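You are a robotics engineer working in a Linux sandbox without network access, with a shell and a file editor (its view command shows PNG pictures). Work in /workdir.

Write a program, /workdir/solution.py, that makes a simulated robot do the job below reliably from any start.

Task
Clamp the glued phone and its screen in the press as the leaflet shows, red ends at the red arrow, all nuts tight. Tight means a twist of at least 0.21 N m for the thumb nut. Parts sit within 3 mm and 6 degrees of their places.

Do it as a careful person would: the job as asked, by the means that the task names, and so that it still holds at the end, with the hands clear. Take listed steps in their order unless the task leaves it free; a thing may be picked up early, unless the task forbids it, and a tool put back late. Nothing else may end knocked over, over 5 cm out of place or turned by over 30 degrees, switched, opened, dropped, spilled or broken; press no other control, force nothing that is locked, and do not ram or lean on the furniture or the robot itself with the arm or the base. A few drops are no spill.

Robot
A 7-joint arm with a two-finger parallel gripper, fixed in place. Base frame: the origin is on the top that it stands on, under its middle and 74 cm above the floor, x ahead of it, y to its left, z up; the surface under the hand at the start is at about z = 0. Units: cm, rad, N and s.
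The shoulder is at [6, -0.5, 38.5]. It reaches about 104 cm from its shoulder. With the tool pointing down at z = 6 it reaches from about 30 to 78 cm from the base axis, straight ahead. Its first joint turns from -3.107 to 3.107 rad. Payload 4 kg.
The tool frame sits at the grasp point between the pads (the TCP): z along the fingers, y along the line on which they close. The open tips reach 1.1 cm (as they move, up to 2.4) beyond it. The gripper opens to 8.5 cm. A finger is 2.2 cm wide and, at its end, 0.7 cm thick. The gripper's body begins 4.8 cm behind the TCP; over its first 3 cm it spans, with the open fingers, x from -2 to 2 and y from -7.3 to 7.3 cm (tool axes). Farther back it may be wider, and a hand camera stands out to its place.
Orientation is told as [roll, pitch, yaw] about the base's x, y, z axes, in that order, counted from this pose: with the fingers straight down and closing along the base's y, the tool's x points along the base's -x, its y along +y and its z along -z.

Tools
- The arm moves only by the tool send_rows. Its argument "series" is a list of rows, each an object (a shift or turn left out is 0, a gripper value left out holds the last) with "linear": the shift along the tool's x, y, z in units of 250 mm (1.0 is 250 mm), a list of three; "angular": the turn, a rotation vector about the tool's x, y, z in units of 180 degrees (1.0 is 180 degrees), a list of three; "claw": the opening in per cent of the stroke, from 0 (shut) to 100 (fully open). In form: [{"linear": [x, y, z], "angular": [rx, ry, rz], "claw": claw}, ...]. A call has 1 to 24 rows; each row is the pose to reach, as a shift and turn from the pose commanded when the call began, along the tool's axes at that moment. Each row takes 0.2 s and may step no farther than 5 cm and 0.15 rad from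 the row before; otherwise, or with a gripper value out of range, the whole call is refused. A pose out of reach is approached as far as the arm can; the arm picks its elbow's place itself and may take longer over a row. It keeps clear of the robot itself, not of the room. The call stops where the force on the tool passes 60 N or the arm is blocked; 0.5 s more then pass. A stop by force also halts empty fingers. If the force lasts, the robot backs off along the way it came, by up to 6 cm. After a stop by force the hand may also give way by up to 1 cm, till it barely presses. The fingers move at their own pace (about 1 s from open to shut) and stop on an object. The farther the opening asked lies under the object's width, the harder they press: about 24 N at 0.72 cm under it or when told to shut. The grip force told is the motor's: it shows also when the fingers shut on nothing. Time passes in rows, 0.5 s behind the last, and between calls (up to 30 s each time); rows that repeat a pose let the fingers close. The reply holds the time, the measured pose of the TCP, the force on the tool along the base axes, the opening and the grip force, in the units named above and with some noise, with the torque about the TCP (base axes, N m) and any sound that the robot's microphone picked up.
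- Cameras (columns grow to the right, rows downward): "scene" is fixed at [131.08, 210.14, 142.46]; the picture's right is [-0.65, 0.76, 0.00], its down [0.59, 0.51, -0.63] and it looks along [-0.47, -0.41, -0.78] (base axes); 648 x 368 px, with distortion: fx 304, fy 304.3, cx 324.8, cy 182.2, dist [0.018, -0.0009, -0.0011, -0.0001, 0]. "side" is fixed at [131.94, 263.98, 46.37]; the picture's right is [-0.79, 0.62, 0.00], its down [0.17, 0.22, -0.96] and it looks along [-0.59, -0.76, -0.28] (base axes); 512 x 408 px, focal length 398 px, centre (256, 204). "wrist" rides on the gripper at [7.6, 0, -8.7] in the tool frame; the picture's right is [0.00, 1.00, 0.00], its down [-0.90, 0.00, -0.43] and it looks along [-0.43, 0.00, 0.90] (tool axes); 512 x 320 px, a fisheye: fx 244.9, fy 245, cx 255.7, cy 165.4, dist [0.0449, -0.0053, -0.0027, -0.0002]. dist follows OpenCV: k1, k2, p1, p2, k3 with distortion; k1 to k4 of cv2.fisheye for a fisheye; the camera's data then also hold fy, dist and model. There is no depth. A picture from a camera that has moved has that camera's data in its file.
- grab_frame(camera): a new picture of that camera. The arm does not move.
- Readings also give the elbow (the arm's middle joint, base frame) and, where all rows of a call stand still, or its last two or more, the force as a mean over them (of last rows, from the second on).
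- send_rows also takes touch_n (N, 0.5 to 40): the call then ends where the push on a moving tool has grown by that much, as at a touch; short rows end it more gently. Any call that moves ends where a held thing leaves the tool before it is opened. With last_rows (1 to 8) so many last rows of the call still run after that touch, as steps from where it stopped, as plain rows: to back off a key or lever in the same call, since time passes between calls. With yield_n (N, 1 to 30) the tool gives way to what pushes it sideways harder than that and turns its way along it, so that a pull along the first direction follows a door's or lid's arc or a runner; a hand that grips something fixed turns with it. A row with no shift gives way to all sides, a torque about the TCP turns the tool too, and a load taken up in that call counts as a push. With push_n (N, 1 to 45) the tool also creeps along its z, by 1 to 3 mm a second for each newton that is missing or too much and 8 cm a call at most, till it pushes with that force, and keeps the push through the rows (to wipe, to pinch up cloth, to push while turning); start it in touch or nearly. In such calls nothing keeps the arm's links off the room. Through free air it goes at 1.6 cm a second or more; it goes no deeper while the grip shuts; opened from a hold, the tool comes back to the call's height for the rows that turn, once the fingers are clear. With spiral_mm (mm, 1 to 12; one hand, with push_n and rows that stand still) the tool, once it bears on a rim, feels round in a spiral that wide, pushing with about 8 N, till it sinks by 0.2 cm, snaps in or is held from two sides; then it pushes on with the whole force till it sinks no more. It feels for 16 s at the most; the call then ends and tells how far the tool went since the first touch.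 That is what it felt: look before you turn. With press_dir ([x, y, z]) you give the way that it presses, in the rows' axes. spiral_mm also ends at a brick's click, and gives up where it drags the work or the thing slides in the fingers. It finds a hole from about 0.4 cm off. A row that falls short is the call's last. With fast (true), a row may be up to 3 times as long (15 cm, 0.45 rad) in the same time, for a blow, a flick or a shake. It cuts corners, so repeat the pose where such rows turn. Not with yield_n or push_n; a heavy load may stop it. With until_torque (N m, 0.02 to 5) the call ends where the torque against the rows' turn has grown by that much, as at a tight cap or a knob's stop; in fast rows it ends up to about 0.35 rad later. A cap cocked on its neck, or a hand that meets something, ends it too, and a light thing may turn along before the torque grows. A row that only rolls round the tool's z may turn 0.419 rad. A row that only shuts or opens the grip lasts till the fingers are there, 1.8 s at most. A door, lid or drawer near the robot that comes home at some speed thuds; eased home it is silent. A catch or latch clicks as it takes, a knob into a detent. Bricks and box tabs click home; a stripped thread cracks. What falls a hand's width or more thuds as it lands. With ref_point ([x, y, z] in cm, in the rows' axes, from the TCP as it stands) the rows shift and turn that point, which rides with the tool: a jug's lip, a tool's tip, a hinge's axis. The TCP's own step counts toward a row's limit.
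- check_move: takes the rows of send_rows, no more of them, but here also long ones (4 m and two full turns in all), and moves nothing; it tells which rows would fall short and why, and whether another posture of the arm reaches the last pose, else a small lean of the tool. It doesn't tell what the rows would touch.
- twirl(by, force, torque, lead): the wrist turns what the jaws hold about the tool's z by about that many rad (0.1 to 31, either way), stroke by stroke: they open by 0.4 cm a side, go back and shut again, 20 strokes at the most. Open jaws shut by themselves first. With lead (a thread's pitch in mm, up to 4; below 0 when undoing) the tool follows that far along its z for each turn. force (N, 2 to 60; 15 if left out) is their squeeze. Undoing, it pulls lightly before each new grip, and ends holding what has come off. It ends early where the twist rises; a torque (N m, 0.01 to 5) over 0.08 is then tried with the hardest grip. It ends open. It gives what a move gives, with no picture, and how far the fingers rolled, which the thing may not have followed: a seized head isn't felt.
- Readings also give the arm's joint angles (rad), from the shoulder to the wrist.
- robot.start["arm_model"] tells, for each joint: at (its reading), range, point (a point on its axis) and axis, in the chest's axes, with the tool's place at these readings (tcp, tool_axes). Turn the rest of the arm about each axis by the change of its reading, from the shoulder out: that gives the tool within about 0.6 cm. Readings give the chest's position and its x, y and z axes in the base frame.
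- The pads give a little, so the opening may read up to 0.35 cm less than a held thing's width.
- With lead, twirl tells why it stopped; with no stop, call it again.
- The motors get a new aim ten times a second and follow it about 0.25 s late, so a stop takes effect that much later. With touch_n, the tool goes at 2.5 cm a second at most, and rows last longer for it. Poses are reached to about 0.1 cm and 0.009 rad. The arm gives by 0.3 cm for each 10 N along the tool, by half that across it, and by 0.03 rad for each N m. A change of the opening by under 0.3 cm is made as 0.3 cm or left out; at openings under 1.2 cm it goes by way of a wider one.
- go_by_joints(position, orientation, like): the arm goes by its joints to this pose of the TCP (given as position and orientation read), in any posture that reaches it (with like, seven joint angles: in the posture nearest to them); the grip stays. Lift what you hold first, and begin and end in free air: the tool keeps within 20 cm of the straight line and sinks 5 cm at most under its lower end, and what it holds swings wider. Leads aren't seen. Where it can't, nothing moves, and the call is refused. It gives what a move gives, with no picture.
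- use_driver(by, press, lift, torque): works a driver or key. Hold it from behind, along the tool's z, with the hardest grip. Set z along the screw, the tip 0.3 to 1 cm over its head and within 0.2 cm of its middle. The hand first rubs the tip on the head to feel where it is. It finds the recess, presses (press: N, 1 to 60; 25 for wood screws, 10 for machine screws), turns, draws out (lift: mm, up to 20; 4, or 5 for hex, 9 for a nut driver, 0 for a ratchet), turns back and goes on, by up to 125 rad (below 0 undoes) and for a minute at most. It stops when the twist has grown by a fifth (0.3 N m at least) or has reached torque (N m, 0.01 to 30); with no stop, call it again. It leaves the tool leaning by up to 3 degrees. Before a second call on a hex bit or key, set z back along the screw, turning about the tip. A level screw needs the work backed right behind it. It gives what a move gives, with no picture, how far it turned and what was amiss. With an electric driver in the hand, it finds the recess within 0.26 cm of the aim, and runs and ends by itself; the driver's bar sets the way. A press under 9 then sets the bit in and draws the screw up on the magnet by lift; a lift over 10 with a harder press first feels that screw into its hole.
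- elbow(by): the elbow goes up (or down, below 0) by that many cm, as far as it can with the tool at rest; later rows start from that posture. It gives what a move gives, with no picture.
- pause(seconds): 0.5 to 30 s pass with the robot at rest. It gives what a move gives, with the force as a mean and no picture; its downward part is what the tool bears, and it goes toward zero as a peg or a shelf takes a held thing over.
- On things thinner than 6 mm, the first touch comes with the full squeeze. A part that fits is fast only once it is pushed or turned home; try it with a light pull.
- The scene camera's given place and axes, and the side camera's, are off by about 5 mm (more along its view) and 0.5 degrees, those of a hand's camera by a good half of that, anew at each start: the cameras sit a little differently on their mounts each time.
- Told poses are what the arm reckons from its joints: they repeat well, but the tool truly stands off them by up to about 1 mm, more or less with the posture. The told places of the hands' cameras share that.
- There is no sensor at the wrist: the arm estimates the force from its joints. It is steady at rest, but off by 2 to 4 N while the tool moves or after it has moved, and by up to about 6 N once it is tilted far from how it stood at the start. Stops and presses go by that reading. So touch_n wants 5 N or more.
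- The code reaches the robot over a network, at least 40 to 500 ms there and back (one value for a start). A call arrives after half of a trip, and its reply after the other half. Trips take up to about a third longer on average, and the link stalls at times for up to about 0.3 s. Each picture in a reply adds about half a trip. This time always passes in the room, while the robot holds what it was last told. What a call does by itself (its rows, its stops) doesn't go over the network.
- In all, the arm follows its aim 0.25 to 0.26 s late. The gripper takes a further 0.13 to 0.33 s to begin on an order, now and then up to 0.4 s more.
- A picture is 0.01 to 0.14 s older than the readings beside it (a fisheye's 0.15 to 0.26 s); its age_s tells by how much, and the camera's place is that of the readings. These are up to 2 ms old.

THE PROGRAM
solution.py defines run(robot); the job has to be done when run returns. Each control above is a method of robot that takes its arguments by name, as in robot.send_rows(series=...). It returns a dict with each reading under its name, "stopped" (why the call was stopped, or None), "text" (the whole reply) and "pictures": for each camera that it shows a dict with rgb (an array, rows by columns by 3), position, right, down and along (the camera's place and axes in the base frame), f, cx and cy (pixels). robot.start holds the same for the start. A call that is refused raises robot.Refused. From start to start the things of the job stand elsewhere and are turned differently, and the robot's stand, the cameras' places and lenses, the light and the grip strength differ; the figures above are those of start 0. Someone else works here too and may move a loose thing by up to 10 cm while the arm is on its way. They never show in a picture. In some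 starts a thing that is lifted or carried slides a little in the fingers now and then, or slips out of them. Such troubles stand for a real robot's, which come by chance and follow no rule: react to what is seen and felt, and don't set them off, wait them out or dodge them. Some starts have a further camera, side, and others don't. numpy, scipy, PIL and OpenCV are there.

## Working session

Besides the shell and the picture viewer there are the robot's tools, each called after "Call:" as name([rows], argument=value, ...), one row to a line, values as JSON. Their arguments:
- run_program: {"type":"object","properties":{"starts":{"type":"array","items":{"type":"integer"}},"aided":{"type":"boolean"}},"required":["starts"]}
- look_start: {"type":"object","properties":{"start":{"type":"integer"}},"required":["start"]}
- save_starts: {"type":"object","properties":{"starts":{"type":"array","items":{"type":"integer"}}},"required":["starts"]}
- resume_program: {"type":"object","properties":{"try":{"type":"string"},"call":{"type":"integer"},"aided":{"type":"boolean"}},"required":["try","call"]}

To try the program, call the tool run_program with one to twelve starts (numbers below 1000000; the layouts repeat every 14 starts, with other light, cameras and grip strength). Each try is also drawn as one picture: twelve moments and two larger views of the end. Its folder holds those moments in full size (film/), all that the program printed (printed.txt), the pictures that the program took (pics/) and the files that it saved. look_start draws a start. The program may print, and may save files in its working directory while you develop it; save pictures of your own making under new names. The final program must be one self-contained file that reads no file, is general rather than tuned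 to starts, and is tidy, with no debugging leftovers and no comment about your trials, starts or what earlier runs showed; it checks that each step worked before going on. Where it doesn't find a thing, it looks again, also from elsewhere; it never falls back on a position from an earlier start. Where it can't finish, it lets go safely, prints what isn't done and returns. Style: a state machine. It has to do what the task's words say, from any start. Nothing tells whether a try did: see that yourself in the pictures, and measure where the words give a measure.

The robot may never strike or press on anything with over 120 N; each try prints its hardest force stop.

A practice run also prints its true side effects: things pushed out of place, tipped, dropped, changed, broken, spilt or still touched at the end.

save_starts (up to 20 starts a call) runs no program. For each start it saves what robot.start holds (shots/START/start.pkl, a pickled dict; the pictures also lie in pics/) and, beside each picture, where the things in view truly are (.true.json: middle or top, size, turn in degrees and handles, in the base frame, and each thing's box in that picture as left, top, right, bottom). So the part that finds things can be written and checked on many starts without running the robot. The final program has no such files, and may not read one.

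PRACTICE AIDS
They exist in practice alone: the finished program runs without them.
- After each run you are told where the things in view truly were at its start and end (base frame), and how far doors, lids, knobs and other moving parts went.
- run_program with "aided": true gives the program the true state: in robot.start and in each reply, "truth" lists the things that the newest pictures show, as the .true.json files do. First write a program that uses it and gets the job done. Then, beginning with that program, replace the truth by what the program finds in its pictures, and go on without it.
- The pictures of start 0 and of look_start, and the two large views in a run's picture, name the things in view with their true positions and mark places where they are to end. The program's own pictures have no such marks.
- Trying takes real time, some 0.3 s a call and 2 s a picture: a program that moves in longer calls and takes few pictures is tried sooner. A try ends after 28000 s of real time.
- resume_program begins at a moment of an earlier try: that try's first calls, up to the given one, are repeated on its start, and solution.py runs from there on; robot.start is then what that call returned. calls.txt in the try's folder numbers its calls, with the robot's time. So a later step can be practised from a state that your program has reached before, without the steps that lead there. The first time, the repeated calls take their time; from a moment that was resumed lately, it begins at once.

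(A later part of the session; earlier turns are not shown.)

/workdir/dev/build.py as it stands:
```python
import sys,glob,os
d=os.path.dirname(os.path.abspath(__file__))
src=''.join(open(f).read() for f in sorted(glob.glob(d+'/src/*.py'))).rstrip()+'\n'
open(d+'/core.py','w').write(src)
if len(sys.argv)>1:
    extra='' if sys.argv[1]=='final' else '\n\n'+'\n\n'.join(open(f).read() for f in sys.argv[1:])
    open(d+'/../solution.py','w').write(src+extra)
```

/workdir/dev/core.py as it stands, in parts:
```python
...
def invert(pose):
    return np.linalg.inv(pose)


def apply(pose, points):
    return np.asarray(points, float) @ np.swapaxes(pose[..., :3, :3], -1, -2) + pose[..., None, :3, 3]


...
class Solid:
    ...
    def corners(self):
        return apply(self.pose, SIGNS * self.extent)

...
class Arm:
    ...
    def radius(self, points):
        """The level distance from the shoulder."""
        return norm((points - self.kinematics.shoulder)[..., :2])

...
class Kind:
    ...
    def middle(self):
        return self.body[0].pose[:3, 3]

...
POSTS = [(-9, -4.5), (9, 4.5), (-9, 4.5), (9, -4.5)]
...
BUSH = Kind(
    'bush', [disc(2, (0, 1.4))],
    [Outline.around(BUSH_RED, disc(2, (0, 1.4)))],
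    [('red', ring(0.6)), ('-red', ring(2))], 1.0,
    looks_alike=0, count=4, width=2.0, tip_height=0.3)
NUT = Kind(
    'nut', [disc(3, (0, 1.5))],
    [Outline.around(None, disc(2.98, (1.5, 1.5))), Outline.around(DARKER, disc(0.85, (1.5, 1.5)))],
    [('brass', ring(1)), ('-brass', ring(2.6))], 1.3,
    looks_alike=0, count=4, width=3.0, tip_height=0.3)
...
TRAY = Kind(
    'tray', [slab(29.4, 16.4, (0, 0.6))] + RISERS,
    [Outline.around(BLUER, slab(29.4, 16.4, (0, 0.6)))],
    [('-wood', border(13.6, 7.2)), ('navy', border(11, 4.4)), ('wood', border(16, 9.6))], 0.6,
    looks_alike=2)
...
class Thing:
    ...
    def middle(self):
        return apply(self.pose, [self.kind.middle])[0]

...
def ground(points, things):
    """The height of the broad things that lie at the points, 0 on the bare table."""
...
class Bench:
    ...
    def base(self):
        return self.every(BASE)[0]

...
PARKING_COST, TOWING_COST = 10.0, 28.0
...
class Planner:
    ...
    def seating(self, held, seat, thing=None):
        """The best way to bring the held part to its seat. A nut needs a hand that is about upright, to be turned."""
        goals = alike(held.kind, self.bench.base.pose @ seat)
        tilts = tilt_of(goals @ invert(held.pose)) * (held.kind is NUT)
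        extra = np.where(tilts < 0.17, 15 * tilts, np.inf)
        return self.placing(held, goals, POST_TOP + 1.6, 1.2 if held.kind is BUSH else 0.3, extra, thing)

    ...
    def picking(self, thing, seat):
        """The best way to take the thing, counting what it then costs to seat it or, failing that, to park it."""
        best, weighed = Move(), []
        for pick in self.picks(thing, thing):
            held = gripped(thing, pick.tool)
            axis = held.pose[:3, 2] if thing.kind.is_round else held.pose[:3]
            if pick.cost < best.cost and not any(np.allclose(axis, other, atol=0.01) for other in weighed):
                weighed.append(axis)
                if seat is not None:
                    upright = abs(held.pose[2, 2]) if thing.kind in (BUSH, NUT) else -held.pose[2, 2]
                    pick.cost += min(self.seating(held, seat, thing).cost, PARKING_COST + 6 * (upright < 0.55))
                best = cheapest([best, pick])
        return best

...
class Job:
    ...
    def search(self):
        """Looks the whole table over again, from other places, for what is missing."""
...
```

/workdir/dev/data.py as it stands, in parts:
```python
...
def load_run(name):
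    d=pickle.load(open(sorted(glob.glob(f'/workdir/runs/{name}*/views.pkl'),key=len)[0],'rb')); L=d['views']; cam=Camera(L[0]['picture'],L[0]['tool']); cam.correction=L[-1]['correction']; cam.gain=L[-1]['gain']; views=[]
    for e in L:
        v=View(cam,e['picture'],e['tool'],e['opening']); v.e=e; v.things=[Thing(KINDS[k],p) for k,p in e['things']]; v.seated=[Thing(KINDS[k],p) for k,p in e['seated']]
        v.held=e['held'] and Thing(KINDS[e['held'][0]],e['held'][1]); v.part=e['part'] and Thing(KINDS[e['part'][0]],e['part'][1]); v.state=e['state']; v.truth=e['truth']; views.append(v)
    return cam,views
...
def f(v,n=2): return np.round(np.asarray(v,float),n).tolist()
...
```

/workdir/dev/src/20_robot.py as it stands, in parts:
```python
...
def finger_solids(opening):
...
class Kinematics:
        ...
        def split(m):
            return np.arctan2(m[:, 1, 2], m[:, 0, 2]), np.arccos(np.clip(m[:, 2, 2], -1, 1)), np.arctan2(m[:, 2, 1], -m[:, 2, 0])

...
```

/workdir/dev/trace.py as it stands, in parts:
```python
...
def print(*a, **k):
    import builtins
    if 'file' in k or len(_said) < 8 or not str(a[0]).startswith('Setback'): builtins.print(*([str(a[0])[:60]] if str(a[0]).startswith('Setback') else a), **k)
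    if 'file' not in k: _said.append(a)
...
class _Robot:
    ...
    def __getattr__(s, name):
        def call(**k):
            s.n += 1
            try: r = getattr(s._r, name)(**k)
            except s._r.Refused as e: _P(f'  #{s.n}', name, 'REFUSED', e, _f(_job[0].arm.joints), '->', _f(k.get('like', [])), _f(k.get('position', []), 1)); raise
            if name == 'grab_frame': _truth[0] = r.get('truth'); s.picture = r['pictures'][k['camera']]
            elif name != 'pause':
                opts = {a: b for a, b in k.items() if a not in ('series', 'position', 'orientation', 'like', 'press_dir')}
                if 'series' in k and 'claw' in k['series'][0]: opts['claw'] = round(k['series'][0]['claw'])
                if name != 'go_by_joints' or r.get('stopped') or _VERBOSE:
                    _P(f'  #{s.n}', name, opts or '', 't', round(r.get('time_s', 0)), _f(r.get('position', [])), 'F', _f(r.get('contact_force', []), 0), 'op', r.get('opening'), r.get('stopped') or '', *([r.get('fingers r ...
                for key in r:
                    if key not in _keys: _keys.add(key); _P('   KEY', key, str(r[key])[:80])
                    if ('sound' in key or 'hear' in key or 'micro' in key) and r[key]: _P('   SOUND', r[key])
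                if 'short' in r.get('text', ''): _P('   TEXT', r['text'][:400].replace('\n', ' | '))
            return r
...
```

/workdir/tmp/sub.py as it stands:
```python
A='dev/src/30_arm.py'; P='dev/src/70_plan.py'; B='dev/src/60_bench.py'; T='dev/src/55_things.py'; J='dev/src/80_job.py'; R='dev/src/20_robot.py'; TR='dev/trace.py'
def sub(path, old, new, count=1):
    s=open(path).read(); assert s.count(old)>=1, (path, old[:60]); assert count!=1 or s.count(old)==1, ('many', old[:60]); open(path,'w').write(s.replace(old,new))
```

```bash
cd /workdir; python3 - <<'E'
exec(open('tmp/sub.py').read())
sub(P,'''                    upright = abs(held.pose[2, 2]) if thing.kind in (BUSH, NUT) else -held.pose[2, 2]
                    pick.cost += min(self.seating(held, seat, thing).cost, PARKING_COST + 6 * (upright < 0.55))
''','''                    upright = abs(held.pose[2, 2]) if thing.kind in (BUSH, NUT) else -held.pose[2, 2]
                    stays_lying = thing.kind.is_round and upright < 0.55
                    pick.cost += min(self.seating(held, seat, thing).cost, PARKING_COST + 6 * stays_lying)
''')
E
cat > dev/x_flats.py <<'E'
def _prepare(j):
    cal = j.calibrate
    def calibrate():
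        r = cal()
        if j.arm.radius(apply(j.bench.base.pose, np.c_[POSTS, np.zeros(4)])).min() > 24.8:
            j.steps = j.steps[6:10]; j.passes = 0; j.finish = lambda: None
        else: j.steps = j.steps[6:]
        return r
    j.calibrate = calibrate
PATIENCE = 30
E
python3 dev/build.py dev/trace.py dev/x_flats.py
```

```text
(no output)
```

Call:
run_program(starts=[15,23,25,22,20], aided=true)

```text
start 15: the program ran to its end; ended at 652 s after 308 calls; force stops 0; side effects: none; picture: runs/020_start15/film.png
truly, at the start (base frame, cm): press base middle [47.6, 22.7, 4.1], turned -135.0 degrees; silicone pad middle [77.2, 49.1, 1.4], turned -36.0 degrees; glued phone middle [54.4, 51.7, 1.6], turned -149.0 degrees; new screen middle [67.7, 59.5, 1.3], turned -149.0 degrees; silicone pad middle [64.0, 37.3, 1.1], turned -100.0 degrees; clear press plate middle [35.2, -11.5, 1.9], turned -39.0 degrees; stop peg middle [37.2, 42.0, 1.9], turned 144.0 degrees; stop peg middle [36.0, 28.2, 1.9], turned -3.0 degrees; stop peg middle [58.1, 11.5, 1.9], turned 56.0 degrees; stop peg middle [40.4, 31.3, 1.9], turned 126.0 degrees; stop peg middle [35.9, 2.8, 1.9], turned 49.0 degrees; stop peg middle [15.2, 8.2, 1.9], turned -96.0 degrees; spring bush middle [32.3, 34.5, 0.7], turned -113.0 degrees; spring bush middle [26.4, 19.6, 0.7], turned -129.0 degrees; spring bush middle [56.4, 5.4, 0.7], turned 132.0 degrees; spring bush middle [23.9, 1.3, 0.7], turned 22.0 degrees
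truly, at the end (base frame, cm): press base middle [47.6, 22.7, 4.1], turned -135.0 degrees; silicone pad middle [79.9, 39.3, 0.5], turned -28.0 degrees; glued phone middle [47.7, 22.8, 2.8], turned -136.0 degrees; new screen middle [47.7, 22.7, 3.3], turned -135.0 degrees; silicone pad middle [47.6, 22.7, 1.9], turned -136.0 degrees; clear press plate middle [35.2, -11.5, 1.9], turned -39.0 degrees; thumb nut middle [69.8, 16.2, 0.8], turned 85.0 degrees; stacking board middle [63.3, 51.7, 0.6], turned -150.0 degrees; press leaflet middle [70.6, -2.8, 13.3], turned -135.0 degrees
Setback: the held thing left the tool; the commanded pose is
Setback: the fingers missed the pad.
Setback: the fingers missed the pad.
Setback: the fingers missed the pad.
Setback: the pad is not where it was.
Setback: the fingers missed the pad.
Setback: the fingers missed the pad.
Not done: putting in a pad, the final check.

start 23: the program ran to its end; ended at 668 s after 294 calls; force stops 0; side effects: none; picture: runs/020_start23/film.png
truly, at the start (base frame, cm): press base middle [41.7, 29.1, 4.1], turned -17.0 degrees; silicone pad middle [81.9, 40.0, 1.4], turned 104.0 degrees; glued phone middle [60.5, 34.1, 1.2], turned -60.0 degrees; new screen middle [76.1, 52.4, 1.3], turned -151.0 degrees; silicone pad middle [63.0, -2.9, 0.5], turned -127.0 degrees; clear press plate middle [42.0, -12.6, 1.9], turned -135.0 degrees; stop peg middle [34.4, 14.2, 1.9], turned 49.0 degrees; stop peg middle [51.3, 13.0, 1.9], turned 115.0 degrees; stop peg middle [56.5, -12.5, 1.9], turned 84.0 degrees; stop peg middle [51.8, -15.4, 1.9], turned 1.0 degrees; stop peg middle [19.6, 12.5, 1.9], turned 67.0 degrees; stop peg middle [24.0, 10.9, 1.9], turned -51.0 degrees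; spring bush middle [27.5, -22.2, 0.7], turned 120.0 degrees; spring bush middle [29.4, -6.5, 0.7], turned -172.0 degrees; spring bush middle [54.5, 10.5, 0.7], turned 3.0 degrees; spring bush middle [17.4, -0.5, 0.7], turned 150.0 degrees
truly, at the end (base frame, cm): press base middle [41.7, 29.1, 4.1], turned -17.0 degrees; silicone pad middle [75.1, 37.7, 1.4], turned 135.0 degrees; glued phone middle [41.6, 29.2, 2.8], turned -17.0 degrees; new screen middle [41.8, 29.2, 3.3], turned -17.0 degrees; silicone pad middle [41.7, 29.1, 1.9], turned 163.0 degrees; clear press plate middle [42.0, -12.6, 1.9], turned -135.0 degrees; stop peg middle [34.4, 14.2, 1.9], turned 49.0 degrees; stacking board middle [68.7, 45.0, 0.6], turned -153.0 degrees; press leaflet middle [77.7, -9.8, 13.3], turned -135.0 degrees
Setback: the fingers missed the pad.
Setback: the fingers missed the pad.
Setback: the fingers missed the pad.
Setback: the fingers missed the pad.
Not done: putting in a pad, the final check.

start 25: the program ran to its end; ended at 552 s after 301 calls; force stops 0; side effects: none; picture: runs/020_start25/film.png
truly, at the start (base frame, cm): press base middle [49.4, 15.6, 4.1], turned -139.0 degrees; silicone pad middle [95.3, 27.7, 1.2], turned 142.0 degrees; glued phone middle [56.0, 38.4, 0.4], turned 23.0 degrees; new screen middle [85.3, 40.1, 1.3], turned -146.0 degrees; silicone pad middle [70.3, 25.2, 1.7], turned 125.0 degrees; clear press plate middle [37.7, -23.6, 1.9], turned 51.0 degrees; stop peg middle [65.2, 4.7, 1.9], turned -15.0 degrees; stop peg middle [27.3, -18.6, 1.9], turned 68.0 degrees; stop peg middle [67.5, 1.9, 1.9], turned 18.0 degrees; stop peg middle [37.9, 18.5, 1.9], turned 98.0 degrees; stop peg middle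 [43.9, -9.7, 1.9], turned 40.0 degrees; stop peg middle [24.7, -21.2, 1.9], turned -102.0 degrees; spring bush middle [29.2, 18.1, 0.7], turned -43.0 degrees; spring bush middle [55.4, -10.8, 0.7], turned -51.0 degrees; spring bush middle [24.8, -3.4, 0.7], turned 83.0 degrees; spring bush middle [17.5, -4.6, 0.7], turned -179.0 degrees
truly, at the end (base frame, cm): press base middle [49.4, 15.6, 4.1], turned -139.0 degrees; silicone pad middle [97.7, 28.6, 1.1], turned 168.0 degrees; glued phone middle [49.6, 15.7, 2.8], turned -139.0 degrees; new screen middle [49.5, 15.7, 3.3], turned -139.0 degrees; silicone pad middle [49.4, 15.7, 1.9], turned -139.0 degrees; clear press plate middle [37.7, -23.6, 1.9], turned 51.0 degrees; stacking board middle [81.5, 32.2, 0.6], turned -145.0 degrees; press leaflet middle [77.2, -10.4, 13.3], turned -136.0 degrees
Setback: the held thing left the tool; the commanded pose is
Setback: the fingers missed the pad.
Setback: stopped in row 1: the held thing left the tool; the
Setback: the fingers missed the pad.
Setback: the fingers missed the pad.
Setback: the fingers missed the pad.
Setback: the fingers missed the pad.
Not done: putting in a pad, the final check.

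start 22: the program ran to its end; ended at 624 s after 292 calls; force stops 0; side effects: none; picture: runs/020_start22/film.png
truly, at the start (base frame, cm): press base middle [30.7, 28.5, 4.1], turned 2.0 degrees; silicone pad middle [23.6, 1.5, 0.5], turned 113.0 degrees; glued phone middle [6.1, 25.0, 1.6], turned -7.0 degrees; new screen middle [-12.1, 33.2, 1.3], turned -6.0 degrees; silicone pad middle [-0.8, 42.6, 1.1], turned 83.0 degrees; clear press plate middle [71.8, 45.8, 1.9], turned -165.0 degrees; stop peg middle [76.3, 8.4, 1.9], turned 158.0 degrees; stop peg middle [74.1, 18.6, 1.9], turned 146.0 degrees; stop peg middle [51.2, 41.6, 1.9], turned 67.0 degrees; stop peg middle [21.5, 13.5, 1.9], turned -73.0 degrees; stop peg middle [35.2, 17.4, 1.9], turned 166.0 degrees; spring bush middle [54.4, 0.4, 0.7], turned -51.0 degrees; spring bush middle [63.8, 13.5, 0.7], turned -122.0 degrees; spring bush middle [55.1, 43.7, 0.7], turned -58.0 degrees; spring bush middle [68.8, 17.2, 0.7], turned -147.0 degrees; thumb nut middle [19.7, 42.5, 0.8], turned 86.0 degrees
truly, at the end (base frame, cm): press base middle [30.7, 28.5, 4.1], turned 2.0 degrees; silicone pad middle [30.8, 28.5, 3.9], turned -178.0 degrees; glued phone middle [30.7, 28.5, 2.8], turned 2.0 degrees; new screen middle [30.8, 28.4, 3.3], turned 2.0 degrees; silicone pad middle [30.7, 28.5, 1.9], turned 2.0 degrees; clear press plate middle [71.8, 45.8, 1.9], turned -165.0 degrees; stop peg middle [51.2, 41.6, 1.9], turned 67.0 degrees; stop peg middle [21.5, 13.5, 1.9], turned -73.0 degrees; stop peg middle [73.9, 32.4, 1.9], turned 107.0 degrees; stop peg middle [35.2, 17.4, 1.9], turned 166.0 degrees; spring bush middle [63.8, 13.5, 0.7], turned -122.0 degrees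; spring bush middle [55.1, 43.7, 0.7], turned -58.0 degrees; thumb nut middle [19.7, 42.5, 0.8], turned 86.0 degrees; thumb nut middle [27.8, 40.7, 0.8], turned -179.0 degrees; thumb nut middle [46.1, 35.6, 0.8], turned 21.0 degrees; thumb nut middle [31.0, 46.1, 0.8], turned 136.0 degrees
Setback: the fingers missed the screen.
Setback: the fingers met something.
Setback: the arm fell short.

start 20: the program ran to its end; ended at 1932 s after 800 calls; force stops 0; side effects: none; picture: runs/020_start20/film.png
truly, at the start (base frame, cm): press base middle [37.5, -2.0, 4.1], turned -148.0 degrees; silicone pad middle [22.9, 32.1, 1.4], turned 8.0 degrees; glued phone middle [22.4, 11.3, 1.6], turned -51.0 degrees; new screen middle [12.7, 23.2, 1.3], turned -51.0 degrees; silicone pad middle [36.7, 23.7, 0.8], turned -164.0 degrees; clear press plate middle [70.7, -12.5, 1.9], turned -50.0 degrees; stop peg middle [51.5, -7.4, 1.9], turned 123.0 degrees; stop peg middle [29.3, -20.9, 1.9], turned -1.0 degrees; stop peg middle [43.5, -15.7, 1.9], turned -10.0 degrees; stop peg middle [45.0, -32.3, 1.9], turned -9.0 degrees; stop peg middle [42.6, -22.7, 1.9], turned 56.0 degrees; stop peg middle [34.3, -19.6, 1.9], turned -5.0 degrees; spring bush middle [63.3, -27.3, 0.7], turned -73.0 degrees; spring bush middle [67.9, -36.6, 0.7], turned 65.0 degrees; spring bush middle [59.8, -15.5, 0.7], turned 42.0 degrees; spring bush middle [66.4, -31.9, 0.7], turned -170.0 degrees
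truly, at the end (base frame, cm): press base middle [39.9, -5.2, 4.1], turned -149.0 degrees; silicone pad middle [39.8, -5.3, 3.9], turned 32.0 degrees; glued phone middle [39.8, -5.2, 2.8], turned -149.0 degrees; new screen middle [39.7, -5.0, 3.3], turned -149.0 degrees; silicone pad middle [39.9, -5.2, 1.9], turned -149.0 degrees; clear press plate middle [39.9, -5.0, 7.1], turned 30.0 degrees; stop peg middle [51.5, -7.4, 1.9], turned 123.0 degrees; stop peg middle [29.3, -20.9, 1.9], turned -1.0 degrees; stop peg middle [43.5, -15.7, 1.9], turned -10.0 degrees; stop peg middle [45.0, -32.3, 1.9], turned -9.0 degrees; stop peg middle [42.6, -22.7, 1.9], turned 56.0 degrees; spring bush middle [34.4, -13.6, 8.2], turned 128.0 degrees; spring bush middle [29.9, -5.8, 7.5], turned 23.0 degrees; spring bush middle [45.3, 3.3, 5.6], turned 51.0 degrees; spring bush middle [49.9, -4.4, 6.3], turned 8.0 degrees; thumb nut middle [35.2, -27.2, 0.8], turned -22.0 degrees
Setback: the phone does not go down to its seat.
Setback: the phone does not go down to its seat.
Setback: the fingers missed the phone.
Setback: stopped in row 8: the held thing left the tool; the
Setback: the held thing left the tool; the commanded pose is
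Setback: the nut does not go down to its seat.
Setback: the nut does not go down to its seat.
Setback: the nut does not go down to its seat.
Not done: putting in a nut, putting in a nut, putting in a nut, tightening the nuts, the final check.
```

```bash
cd /workdir; grep KEY runs/020_start15/log.txt | cut -c1-100; for r in 15 23 25; do echo == $r; awk '/pad left 1 /{p=1} p' runs/020_start$r/log.txt | grep -E "move cost|'claw': 56|SETBACK|things|push_n|touch_n': 8" | cut -c1-150 | head -24; done
```

```text
   KEY stopped None
   KEY time_s 1.3
   KEY position [38.44, 38.3, 38.02]
   KEY orientation [0.0, 0.0, -0.002]
   KEY contact_force [-0.7, 1.7, -1.9]
   KEY ft_torque [-0.25, -0.04, -0.31]
   KEY opening 8.51
   KEY grasp_force 0.0
   KEY joint angles [0.937, 0.48, 0.119, 1.311, -0.056, 1.353, 2.321]
   KEY elbow [18.0, 15.4, 75.81]
   KEY joints allow a turn about the tool's z of [6.109, -0.873]
   KEY chest position [0.0, 0.01, 38.48]
   KEY chest axes [[1.0, 0.0, 0.0], [0.0, 1.0, 0.0], [0.0, 0.0, 1.0]]
   KEY mean force [-2.01, 0.84, 0.14]
   KEY heard thud
== 15
  move cost 13.4 at [79.1, 47.3, 2.9] lean 43 q [0.8, 1.3, 0.0, 0.7, 0.8, 0.8, -1.5] 
  #183 send_rows {'touch_n': 8} t 402 [78.95, 47.25, 2.86] F [-4.0, -0.0, 1.0] op 8.48 
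  #184 send_rows {'claw': 56} t 404 [78.97, 47.29, 3.02] F [-4.0, -2.0, 2.0] op 6.56 
AFTER_SETBACK #184 pad left 1 (345s) the fingers missed the pad
  things []
  move cost 13.6 at [77.8, 48.0, 3.0] lean 43 q [0.8, 1.3, 0.0, 0.7, 0.8, 0.8, -1.6] 
  #207 send_rows {'touch_n': 8} t 449 [77.78, 47.91, 3.1] F [-3.0, -0.0, 2.0] op 8.51 
  #208 send_rows {'claw': 56} t 451 [77.81, 47.98, 3.28] F [-4.0, -1.0, 3.0] op 6.56 
AFTER_SETBACK #208 pad left 1 (370s) the fingers missed the pad
  things []
  move cost 11.9 at [74.5, 50.4, 3.6] lean 32 q [0.8, 1.3, 0.0, 0.5, 0.5, 1.0, 1.9] 
  #231 send_rows {'touch_n': 8} t 492 [74.41, 50.42, 3.58] F [-1.0, -2.0, 1.0] op 8.51 
  #232 send_rows {'claw': 56} t 494 [74.41, 50.52, 3.79] F [-1.0, 1.0, 2.0] op 6.53 
AFTER_SETBACK #232 pad left 1 (393s) the fingers missed the pad
  things []
  move cost 9.5 at [75.8, 49.4, 3.4] lean 32 q [0.8, 1.3, 0.0, 0.6, 0.5, 0.9, 2.0] 
AFTER_SETBACK #254 pad left 1 (417s) the pad is not where it was
  things [('pad', [79.7, 39.9, 0.4], 1, 'err [0.12, -0.1, -0.06] yaw 0.5 tilt 0.6/0')]
  move cost 8.4 at [79.3, 40.0, 2.3] lean 36 q [0.7, 1.2, 0.0, 0.8, 0.7, 0.8, 1.9] 
  #278 send_rows {'touch_n': 8} t 589 [79.18, 39.96, 2.42] F [-3.0, -0.0, 1.0] op 8.51 
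  #279 send_rows {'claw': 56} t 591 [79.13, 40.08, 2.64] F [-3.0, 0.0, 3.0] op 6.53 
AFTER_SETBACK #279 pad left 1 (443s) the fingers missed the pad
  things []
  move cost 8.0 at [78.2, 40.6, 2.4] lean 24 q [0.6, 1.3, -0.0, 0.5, 0.3, 1.0, 2.3] 
== 23
  move cost 0.5 at [82.6, 35.4, 3.9] lean 24 q [0.5, 1.2, -0.0, 0.6, 0.1, 0.9, -0.3] pull [-6.9, -4.0, 0.0]
  #158 send_rows {'push_n': 7} t 370 [82.52, 35.38, 3.77] F [-1.0, 0.0, 6.0] op 0.0 
  #159 send_rows {'push_n': 7} t 375 [75.81, 31.55, 2.55] F [4.0, 3.0, 5.0] op 0.0 
  move cost 0.5 at [82.6, 35.4, 3.9] lean 24 q [0.5, 1.2, -0.0, 0.6, 0.1, 0.9, -0.3] pull [-6.9, -4.0, 0.0]
  things [('pad', [78.7, 38.8, 1.3], 9, 'err [0.04, 0.0, -0.14] yaw -0.1 tilt 8.7/9')]
  move cost 0.5 at [80.7, 34.9, 3.7] lean 24 q [0.5, 1.2, -0.0, 0.7, 0.3, 0.9, -0.7] pull [-4.5, 0.0, 0.0]
  #181 send_rows {'push_n': 7} t 445 [80.98, 35.1, 3.85] F [1.0, 2.0, 7.0] op 0.0 
  #182 send_rows {'push_n': 7} t 448 [76.49, 35.02, 3.88] F [3.0, 2.0, 9.0] op 0.0 
  move cost 0.5 at [80.7, 34.9, 3.7] lean 24 q [0.5, 1.2, -0.0, 0.7, 0.3, 0.9, -0.7] pull [-4.5, 0.0, 0.0]
  things [('pad', [75.2, 39.2, 1.3], 10, 'err [0.04, -0.05, -0.18] yaw 0.3 tilt 9.6/9')]
  move cost 10.4 at [76.4, 36.5, 2.8] lean 27 q [0.7, 1.4, 0.4, 0.4, 0.1, 1.2, 1.7] 
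  #205 send_rows {'touch_n': 8} t 491 [76.34, 36.62, 2.93] F [0.0, 1.0, -1.0] op 8.52 
  #206 send_rows {'claw': 56} t 492 [76.51, 37.04, 3.91] F [1.0, 1.0, 3.0] op 5.04 
AFTER_SETBACK #206 pad left 1 (481s) the fingers missed the pad
  things []
  move cost 7.3 at [75.0, 38.8, 3.3] lean 17 q [0.7, 1.4, 0.4, 0.4, -0.1, 1.3, 2.0] 
  #229 send_rows {'touch_n': 8} t 535 [74.9, 38.88, 3.38] F [-1.0, -1.0, 0.0] op 8.52 
  #230 send_rows {'claw': 56} t 537 [75.02, 39.17, 4.07] F [1.0, 3.0, 6.0] op 4.99 
AFTER_SETBACK #230 pad left 1 (509s) the fingers missed the pad
  things []
  move cost 7.3 at [74.8, 38.3, 3.3] lean 19 q [0.6, 1.3, -0.0, 0.6, 0.3, 1.1, -1.2] 
  #255 send_rows {'touch_n': 8} t 589 [74.81, 38.22, 3.39] F [0.0, 1.0, 1.0] op 8.52 
  #256 send_rows {'claw': 56} t 591 [75.02, 38.61, 4.04] F [0.0, 0.0, 5.0] op 5.04 
AFTER_SETBACK #256 pad left 1 (537s) the fingers missed the pad
== 25
  move cost 22.6 at [93.9, 28.1, 2.6] lean 56 q [0.6, 1.4, 0.2, 0.8, 1.2, 0.5, -1.8] 
  #176 send_rows {'touch_n': 8} t 348 [94.1, 27.97, 2.96] F [1.0, -1.0, -3.0] op 8.48 
  #177 send_rows {'claw': 56} t 349 [94.41, 27.95, 3.68] F [-2.0, -4.0, 4.0] op 4.89 
AFTER_SETBACK #177 pad left 1 (307s) the fingers missed the pad
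  things []
  move cost 20.3 at [96.0, 27.5, 2.7] lean 56 q [0.6, 1.3, 0.3, 0.9, 1.2, 0.3, -1.8] 
  #201 send_rows {'touch_n': 8} t 391 [96.08, 27.49, 2.81] F [-1.0, -2.0, -1.0] op 8.53 
  #202 send_rows {'claw': 56} t 393 [96.31, 27.4, 3.51] F [-0.0, -2.0, -1.0] op 4.83 stopped in row 1: the held thing left the tool; the commanded pos
AFTER_SETBACK #202 pad left 1 (332s) stopped in row 1: the held thing left the tool; the commanded pose is now the measured one
  things []
  move cost 20.0 at [94.4, 29.0, 3.2] lean 45 q [0.4, 1.3, 0.1, 0.8, 0.5, 0.4, -0.9] 
  #223 send_rows {'touch_n': 8} t 428 [94.42, 29.02, 3.18] F [0.0, -2.0, -1.0] op 8.53 
  #224 send_rows {'claw': 56} t 429 [94.47, 29.15, 3.32] F [-0.0, -1.0, 2.0] op 6.59 
AFTER_SETBACK #224 pad left 1 (354s) the fingers missed the pad
  things []
  move cost 18.5 at [98.1, 26.9, 2.6] lean 57 q [0.4, 1.5, -0.0, 0.4, 0.9, 0.4, -1.1] 
  #245 send_rows {'touch_n': 8} t 462 [98.02, 26.83, 2.6] F [1.0, -2.0, -1.0] op 8.48 
  #246 send_rows {'claw': 56} t 463 [98.27, 26.78, 3.27] F [1.0, -3.0, 4.0] op 4.81 
AFTER_SETBACK #246 pad left 1 (374s) the fingers missed the pad
  things []
  move cost 21.3 at [95.9, 28.1, 2.8] lean 57 q [-0.0, 1.6, -1.1, 1.0, 2.4, 0.7, -1.6] 
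  #272 send_rows {'touch_n': 8} t 505 [95.83, 28.14, 2.74] F [0.0, -1.0, -1.0] op 8.53 
  #273 send_rows {'claw': 56} t 507 [96.15, 27.9, 3.65] F [1.0, -4.0, 5.0] op 4.89 
AFTER_SETBACK #273 pad left 1 (400s) the fingers missed the pad
```

```bash
cd /workdir; cat > tmp/q.py <<'E'
from data import *
import re
for run in ('020_start15','020_start23','020_start25'):
    cam,views=load_run(run); L=open(f'/workdir/runs/{run}/log.txt').read().split('\n'); k=0
    for i,l in enumerate(L):
        if "'claw': 56" in l and 'missed the pad' in L[i+1] and k<3:
            k+=1
            n=int(re.search(r'#(\d+)',l).group(1)); pos=eval(re.search(r't \d+ (\[.*?\])',L[i-1]).group(1)); j=max(q for q,v in enumerate(views) if v.e['call']<n); v=views[j]
            T=v.tool.copy(); T[:3,3]=pos; pad=views[j+1].part; tr=[t for t in v.things if t.kind is TRAY]
            print(run,j,l.split('op')[1],'pad z',f(pad.middle[2]))
            for op in (8.5,7.3):
                for s in finger_solids(op)[:2]:
                    c=apply(T,s.corners()); c=c[np.argsort(c[:,2])[:4]]; loc=apply(invert(pad.pose),c); o=np.argsort(abs(loc[:,1]))[:2]
                    print('   ',op,f(loc[o],1),'clear',f((c[:,2]-ground(c,tr)).min(),2))
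E
./py tmp/q.py
```

```text
020_start15 41  6.56  pad z 1.39
    8.5 [[-0.6, -3.6, 0.8], [-1.9, -4.2, 2.4]] clear 1.22
    8.5 [[-5.5, 3.5, 2.4], [-4.2, 4.1, 0.7]] clear 0.81
    7.3 [[-1.1, -3.2, 0.5], [-2.4, -3.8, 2.1]] clear 1.38
    7.3 [[-5.6, 2.8, 2.1], [-4.2, 3.4, 0.5]] clear 0.56
020_start15 46  6.56  pad z 1.37
    8.5 [[0.8, -3.5, 0.8], [-0.5, -4.2, 2.5]] clear 1.39
    8.5 [[-4.1, 3.5, 2.5], [-2.8, 4.2, 0.8]] clear 1.07
    7.3 [[0.3, -3.1, 0.5], [-1.1, -3.8, 2.2]] clear 1.02
    7.3 [[-4.2, 2.9, 2.2], [-2.8, 3.5, 0.5]] clear 0.82
020_start15 51  6.53  pad z 1.37
    8.5 [[0.2, 3.4, 2.1], [-0.1, 4.0, 2.1]] clear 1.59
    8.5 [[5.4, -3.5, 0.8], [5.7, -4.2, 0.8]] clear 1.32
    7.3 [[0.2, 2.8, 1.8], [-0.1, 3.4, 1.7]] clear 1.29
    7.3 [[4.9, -3.1, 0.5], [5.2, -3.7, 0.5]] clear 0.9
020_start23 45  5.04  pad z 1.46
    8.5 [[-5.8, 3.3, 2.2], [-6.1, 3.9, 2.2]] clear 1.13
    8.5 [[-0.6, -3.6, 0.9], [-0.3, -4.3, 0.9]] clear 1.74
    7.3 [[-5.8, 2.7, 1.8], [-6.1, 3.3, 1.8]] clear 0.79
    7.3 [[-1.1, -3.2, 0.5], [-0.8, -3.8, 0.5]] clear 1.32
020_start23 50  4.99  pad z 1.45
    8.5 [[-2.9, 3.3, 1.9], [-3.2, 3.9, 1.9]] clear 1.62
    8.5 [[2.6, -3.5, 1.0], [2.9, -4.2, 1.0]] clear 1.18
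    7.3 [[-2.8, 2.7, 1.5], [-3.1, 3.3, 1.5]] clear 1.26
    7.3 [[2.2, -3.1, 0.6], [2.5, -3.7, 0.6]] clear 0.73
020_start23 55  5.04  pad z 1.42
    8.5 [[2.5, -3.5, 1.0], [2.8, -4.1, 1.0]] clear 1.22
    8.5 [[-3.0, 3.3, 1.9], [-3.3, 3.9, 1.9]] clear 1.57
    7.3 [[2.1, -3.0, 0.6], [2.4, -3.7, 0.6]] clear 0.76
    7.3 [[-2.9, 2.7, 1.5], [-3.2, 3.3, 1.5]] clear 1.22
020_start25 40  4.89  pad z 1.22
    8.5 [[2.5, -3.7, 0.7], [1.5, -4.1, 2.6]] clear 1.16
    8.5 [[-2.1, 3.6, 2.6], [-1.1, 4.0, 0.7]] clear 1.07
    7.3 [[1.9, -3.3, 0.4], [0.9, -3.7, 2.4]] clear 0.92
    7.3 [[-2.2, 2.9, 2.4], [-1.2, 3.3, 0.4]] clear 0.88
020_start25 50  6.59  pad z 1.19
    8.5 [[3.9, -3.5, 0.8], [2.5, -4.2, 2.4]] clear 0.8
    8.5 [[-1.1, 3.5, 2.4], [0.3, 4.2, 0.8]] clear 1.22
    7.3 [[3.3, -3.1, 0.5], [2.0, -3.8, 2.1]] clear 0.5
    7.3 [[-1.1, 2.8, 2.1], [0.2, 3.5, 0.5]] clear 0.97
020_start25 55  4.81  pad z 1.19
    8.5 [[-0.6, -3.4, 0.6], [-1.6, -3.9, 2.5]] clear 1.42
    8.5 [[-5.2, 3.8, 2.6], [-4.2, 4.3, 0.7]] clear 0.7
    7.3 [[-1.2, -3.1, 0.4], [-2.2, -3.5, 2.3]] clear 1.13
    7.3 [[-5.3, 3.1, 2.3], [-4.3, 3.6, 0.4]] clear 0.51
```

```bash
cd /workdir; grep -n -E "^SLIDE|SETBACK" runs/020_start20/log.txt | cut -c1-130; awk '/^SLIDE/{p=1} p' runs/020_start20/log.txt | head -32 | cut -c1-170; echo; awk '/^SEAT.*phone/{p=1} p' runs/020_start20/log.txt | head -34 | cut -c1-150
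```

```text
92:AFTER_SETBACK #110 phone left 12 (270s) the phone does not go down to its seat
107:AFTER_SETBACK #123 phone left 12 (286s) the phone does not go down to its seat
143:AFTER_SETBACK #170 phone left 12 (356s) the fingers missed the phone
168:AFTER_SETBACK #196 phone left 12 (385s) stopped in row 8: the held thing left the tool; the commanded pose is now the measured
299:AFTER_SETBACK #314 pad left 10 (560s) the held thing left the tool; the commanded pose is now the measured one
514:SLIDE_PRESS #510 nut left 4 (829s)
529:SLIDE_PRESS #532 nut left 4 (867s)
545:SLIDE_PRESS #551 nut left 4 (910s)
653:AFTER_SETBACK #645 nut left 3 (1603s) the nut does not go down to its seat
670:AFTER_SETBACK #661 nut left 3 (1683s) the nut does not go down to its seat
717:AFTER_SETBACK #722 nut left 3 (1837s) the nut does not go down to its seat
734:AFTER_SETBACK #741 nut left 3 (1926s) the nut does not go down to its seat
SLIDE_PRESS #510 nut left 4 (829s)
  #511 send_rows {'claw': 60} t 1052 [27.59, -3.05, 12.63] F [-0.0, -2.0, 0.0] op 5.09 
  fit base v112x1 s=0.96 d=[-0.07, -0.01, 0.01] r=[0.0, 0.0, 0.1] z=-0.04 err [-0.09, 0.0, -0.04] yaw -0.3 tilt 0.0/0
  #516 send_rows {'touch_n': 10} t 1063 [37.57, -2.01, 8.4] F [1.0, -2.0, 0.0] op 5.09 
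  #517 send_rows {'claw': 26} t 1065 [37.56, -2.01, 8.42] F [1.0, -2.0, 1.0] op 3.17 
  #518 send_rows {'touch_n': 25} t 1068 [37.95, -2.38, 8.47] F [2.0, -3.0, 1.0] op 3.17 stopped in row 8: the force on the tool changed by as much as was asked; the comma
  #519 send_rows {'claw': 60} t 1069 [37.81, -2.33, 8.48] F [-0.0, -2.0, 0.0] op 5.09 
  #520 send_rows  t 1072 [38.12, -2.3, 19.53] F [1.0, -1.0, -1.0] op 5.09 
CHOOSE #520 nut left 4 (853s)
  move cost 0.1 at [37.7, -2.0, 8.5] lean 12 q [-0.1, 0.5, -0.0, 2.0, 0.0, 0.8, 0.1] pull [3.1, -3.1, 0.0]
EXAMINE #520 nut left 4 (853s)
  things []
  missing {} walls 2
CHOOSE #532 nut left 4 (867s)
  move cost 0.1 at [38.0, -2.4, 8.5] lean 12 q [-0.1, 0.5, 0.0, 2.0, -0.0, 0.8, -0.1] pull [2.7, -2.7, 0.0]
SLIDE_PRESS #532 nut left 4 (867s)
  #533 send_rows {'claw': 60} t 1100 [38.29, -1.35, 15.92] F [-1.0, -3.0, 0.0] op 5.09 
  fit base v116x1 s=0.96 d=[-0.1, -0.08, -0.01] r=[0.0, 0.0, 0.5] z=-0.06 err [-0.1, -0.05, -0.06] yaw 0.2 tilt 0.0/0
  #538 send_rows {'touch_n': 10} t 1111 [37.94, -2.58, 8.54] F [-0.0, -3.0, 1.0] op 5.09 
  #539 send_rows {'claw': 26} t 1113 [37.94, -2.58, 8.55] F [-1.0, -2.0, 2.0] op 3.2 
  #540 send_rows {'touch_n': 25} t 1117 [39.85, -4.42, 8.51] F [4.0, -5.0, -1.0] op 3.17 stopped in row 13: the force on the tool changed by as much as was asked; the com
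   KEY stopped in row 13 the force on the tool changed by as much as was asked; the commanded pose now li
  #541 send_rows {'claw': 60} t 1119 [39.85, -4.42, 8.5] F [0.0, -2.0, -1.0] op 5.09 
  #542 send_rows  t 1122 [39.67, -4.06, 19.46] F [0.0, -1.0, -1.0] op 5.09 
CHOOSE #542 nut left 4 (900s)
  move cost 0.1 at [38.0, -2.4, 8.5] lean 12 q [-0.1, 0.5, 0.0, 2.0, -0.0, 0.8, -0.1] pull [2.7, -2.7, 0.0]
EXAMINE #542 nut left 4 (900s)
  things []
  missing {} walls 2
CHOOSE #551 nut left 4 (910s)
  move cost 0.1 at [39.8, -4.4, 8.5] lean 12 q [-0.2, 0.5, 0.0, 2.0, -0.2, 0.8, -0.4] pull [0.9, -0.9, 0.0]
SLIDE_PRESS #551 nut left 4 (910s)

SEAT #101 phone left 12 (258s)
  fit phone v22x1 s=0.91 d=[-0.04, -0.11, -0.1] r=[-0.6, 0.6, -0.5] z=9.71 err [-0.04, 0.0, 0.06] yaw -0.1 tilt 0.8/0
  fit base v22x1 s=1.00 d=[0.0, 0.0, -0.01] r=[0.0, 0.0, -0.0] z=-0.08 err [-0.05, -0.01, -0.08] yaw 0.6 tilt 0.0/0
  #104 send_rows {'touch_n': 10} t 268 [34.06, -4.21, 7.28] F [1.0, -2.0, 2.0] op 5.89 
  fit phone v23x1 s=0.98 d=[-0.0, 0.04, 0.05] r=[-0.2, 0.4, 0.3] z=5.14 err [-0.05, 0.03, 0.19] yaw 0.2 tilt 0.2/1
  fit base v23x1 s=0.98 d=[-0.02, 0.06, -0.01] r=[0.0, 0.0, 0.3] z=-0.09 err [-0.07, 0.05, -0.09] yaw 0.9 tilt 0.0/0
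  #107 send_rows {'touch_n': 10} t 271 [34.01, -4.2, 6.76] F [0.0, -2.0, 1.0] op 5.89 
  #108 send_rows {'touch_n': 10} t 276 [34.03, -4.21, 4.74] F [1.0, -1.0, 2.0] op 5.89 stopped in row 16: the force on the tool changed by as much as 
   KEY stopped in row 16 the force on the tool changed by as much as was asked; the commanded pose now li
  fit phone v24x1 s=0.96 d=[-0.02, -0.02, -0.14] r=[-1.2, 1.8, -0.1] z=2.48 err [-0.05, -0.0, 0.03] yaw -0.2 tilt 2.3/0
AFTER_SETBACK #110 phone left 12 (270s) the phone does not go down to its seat
RECOVER #110 phone left 12 (270s)
  #111 send_rows  t 280 [34.0, -4.14, 11.9] F [1.0, -0.0, -1.0] op 5.89 
CARRY #111 phone left 12 (272s)
  fit phone v25x1 s=0.96 d=[-0.0, -0.0, -0.05] r=[-0.4, 0.5, -0.0] z=9.64 err [0.01, -0.05, 0.09] yaw -0.1 tilt 2.9/0
  move cost 5.3 at [33.9, -4.2, 4.4] lean 32 q [0.7, 1.1, 1.0, 2.0, -0.6, 1.0, -2.0] 
SEAT #114 phone left 12 (274s)
  fit phone v26x1 s=0.97 d=[-0.02, -0.01, 0.01] r=[-0.0, 0.0, 0.0] z=9.80 err [-0.08, -0.02, 0.05] yaw -0.2 tilt 0.1/3
  fit base v26x1 s=0.98 d=[0.0, -0.03, -0.0] r=[0.0, 0.0, -0.1] z=-0.09 err [-0.06, 0.02, -0.09] yaw 0.8 tilt 0.0/0
  #117 send_rows {'touch_n': 10} t 287 [33.94, -4.24, 7.19] F [0.0, -2.0, 2.0] op 5.89 
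  fit phone v27x1 s=0.96 d=[0.02, 0.0, -0.04] r=[-0.3, 0.3, -0.1] z=5.07 err [-0.06, 0.03, 0.02] yaw -0.2 tilt 0.3/3
  fit base v27x1 s=1.00 d=[0.01, 0.01, -0.01] r=[0.0, 0.0, 0.0] z=-0.10 err [-0.06, 0.03, -0.1] yaw 0.8 tilt 0.0/0
  #120 send_rows {'touch_n': 10} t 290 [33.99, -4.33, 6.75] F [0.0, -2.0, 2.0] op 5.89 
  #121 send_rows {'touch_n': 10} t 294 [34.01, -4.2, 4.75] F [0.0, -2.0, 4.0] op 5.89 stopped in row 16: the force on the tool changed by as much as w
  fit phone v28x1 s=1.00 d=[-0.06, 0.0, -0.07] r=[-0.5, 0.9, 0.2] z=2.58 err [-0.03, -0.04, 0.13] yaw 0.0 tilt 1.0/0
AFTER_SETBACK #123 phone left 12 (286s) the phone does not go down to its seat
RECOVER #123 phone left 12 (286s)
  #124 send_rows  t 298 [33.88, -4.16, 11.89] F [-0.0, -1.0, -1.0] op 5.89 
PARK #124 phone left 12 (287s)
  fit phone v29x1 s=0.96 d=[-0.01, -0.06, -0.07] r=[0.5, 0.9, -0.3] z=6.43 err [-0.02, -0.0, 0.08] yaw -0.5 tilt 1.0/1
  #130 send_rows {'touch_n': 10} t 320 [38.8, 24.96, 3.1] F [1.0, -2.0, -0.0] op 5.89 
  #131 send_rows {'touch_n': 6} t 323 [38.83, 24.94, 2.35] F [1.0, -1.0, 1.0] op 5.89 stopped in row 8: the force on the tool changed by as much as wa
   KEY stopped in row 8 the force on the tool changed by as much as was asked; the commanded pose now li
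  #132 send_rows {'claw': 79} t 324 [38.81, 24.94, 2.35] F [1.0, -1.0, 1.0] op 6.85 
```

```bash
cd /workdir; sed -i "s/if key not in _keys:/if key not in _keys and not key.startswith('stopped'):/" dev/trace.py; sed -n 545,660p runs/020_start20/log.txt | grep -v -E "fit base|KEY|missing" | cut -c1-175 | awk 'NR<12 || /twirl|SETBACK|SEAT|push_n/' | head -50; cat > tmp/q.py <<'E'
from data import *
cam,views=load_run(sys.argv[1]); last={}
for i,v in enumerate(views):
    if i<int(sys.argv[2]): continue
    for t in v.truth or []:
        if t['name'] in ('clear press plate','press base'):
            k=(tuple(t['centre']),t['tilt'],t['yaw'])
            if last.get(t['name'])!=k: last[t['name']]=k; print(i,v.e['call'],v.state,t['name'],k)
E
./py tmp/q.py 020_start20 95
```

```text
SLIDE_PRESS #551 nut left 4 (910s)
  #552 send_rows {'claw': 60} t 1142 [40.14, -3.27, 16.01] F [0.0, -2.0, 0.0] op 5.09 
  #556 send_rows {'touch_n': 10} t 1155 [39.47, -4.6, 8.49] F [-0.0, -2.0, -0.0] op 5.09 
  #557 send_rows {'claw': 26} t 1157 [39.51, -4.57, 8.52] F [-1.0, -2.0, 0.0] op 3.17 
  #558 send_rows {'touch_n': 25} t 1158 [39.69, -4.71, 8.51] F [-9.0, 9.0, 4.0] op 3.17 
  #560 send_rows {'touch_n': 25} t 1162 [40.32, -5.55, 8.52] F [-9.0, 6.0, 3.0] op 3.14 
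  #561 send_rows {'claw': 60} t 1164 [40.32, -5.55, 8.51] F [-1.0, -2.0, 0.0] op 5.09 
  #562 send_rows  t 1167 [41.13, -5.89, 19.47] F [-0.0, -2.0, 0.0] op 5.09 
  #564 send_rows  t 1170 [40.57, -5.4, 19.44] F [0.0, -3.0, 0.0] op 5.09 
CHOOSE #564 nut left 4 (950s)
  move cost 0.1 at [39.8, -4.4, 8.5] lean 12 q [-0.2, 0.5, 0.0, 2.0, -0.2, 0.8, -0.4] pull [0.9, -0.9, 0.0]
SEAT #587 nut left 4 (990s)
  #595 send_rows {'push_n': 6} t 1234 [45.34, 3.3, 10.04] F [-2.0, -3.0, 6.0] op 2.94 
  #598 twirl {'by': 12.566370614359172, 'force': 20, 'torque': 0.2, 'lead': 1.25} t 1287 [45.38, 3.26, 9.65] F [0.0, -2.0, 0.0] op 4.48  12.566 5 [0.2, 0.06, -0.06] [0.014, 0.
  #602 twirl {'by': 12.566370614359172, 'force': 20, 'torque': 0.2, 'lead': 1.25} t 1351 [45.33, 3.26, 9.54] F [1.0, 0.0, 1.0] op 4.19  12.566 6 [-0.15, 0.2, -0.06] [-0.019, 0
  #606 twirl {'by': 12.566370614359172, 'force': 20, 'torque': 0.2, 'lead': 1.25} t 1414 [45.33, 3.3, 9.23] F [1.0, -2.0, 1.0] op 4.19  12.566 6 [-0.06, 0.15, 0.19] [0.003, 0.
  #610 twirl {'by': 12.566370614359172, 'force': 20, 'torque': 0.2, 'lead': 1.25} t 1478 [45.27, 3.31, 9.17] F [-0.0, -3.0, 0.0] op 4.19  12.566 6 [0.22, 0.08, -0.12] [-0.014,
  #614 twirl {'by': 12.566370614359172, 'force': 20, 'torque': 0.2, 'lead': 1.25} t 1514 [45.32, 3.3, 8.92] F [1.0, -1.0, 0.0] op 4.19 the twist at the wrist rose to the torqu
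SEAT #634 nut left 3 (1526s)
  #642 send_rows {'push_n': 6} t 1568 [34.49, -13.59, 11.43] F [1.0, -3.0, 5.0] op 2.75 
  #643 send_rows {'spiral_mm': 4, 'push_n': 10} t 1585 [34.02, -13.46, 11.42] F [0.0, -5.0, 7.0] op 2.75 
AFTER_SETBACK #645 nut left 3 (1603s) the nut does not go down to its seat
SEAT #650 nut left 3 (1615s)
95 435 seat press base ((37.5, -2.0, 4.1), 0, -147.0)
95 435 seat clear press plate ((37.5, -2.0, 6.3), 0, 33.0)
96 440 seat clear press plate ((37.5, -2.0, 6.3), 1, 33.0)
97 444 confirm clear press plate ((37.5, -2.0, 6.3), 0, 33.0)
103 473 seat clear press plate ((37.6, -2.0, 6.3), 1, 33.0)
104 477 confirm clear press plate ((37.6, -2.0, 6.3), 0, 33.0)
110 506 seat clear press plate ((37.5, -2.0, 6.3), 1, 33.0)
111 510 confirm clear press plate ((37.6, -2.0, 6.3), 0, 33.0)
113 524 examine press base ((37.8, -2.4, 4.1), 0, -147.0)
113 524 examine clear press plate ((37.8, -2.3, 6.3), 0, 33.0)
117 545 examine press base ((39.4, -4.4, 4.1), 0, -152.0)
117 545 examine clear press plate ((39.4, -4.3, 6.3), 0, 28.0)
121 567 examine press base ((39.9, -5.2, 4.1), 0, -149.0)
121 567 examine clear press plate ((40.0, -5.2, 6.3), 0, 31.0)
133 612 screw clear press plate ((39.9, -5.0, 6.8), 5, 30.0)
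134 616 screw clear press plate ((39.9, -5.0, 7.1), 8, 30.0)
140 645 seat clear press plate ((39.9, -5.0, 7.1), 7, 30.0)
144 661 seat clear press plate ((39.9, -5.0, 7.0), 7, 30.0)
145 666 park clear press plate ((39.9, -5.0, 7.1), 7, 30.0)
157 722 seat clear press plate ((40.0, -5.0, 7.0), 7, 30.0)
158 725 carry clear press plate ((40.0, -5.0, 7.1), 7, 30.0)
161 741 seat clear press plate ((39.9, -5.0, 7.0), 7, 30.0)
162 746 park clear press plate ((39.9, -5.0, 7.1), 7, 30.0)
```

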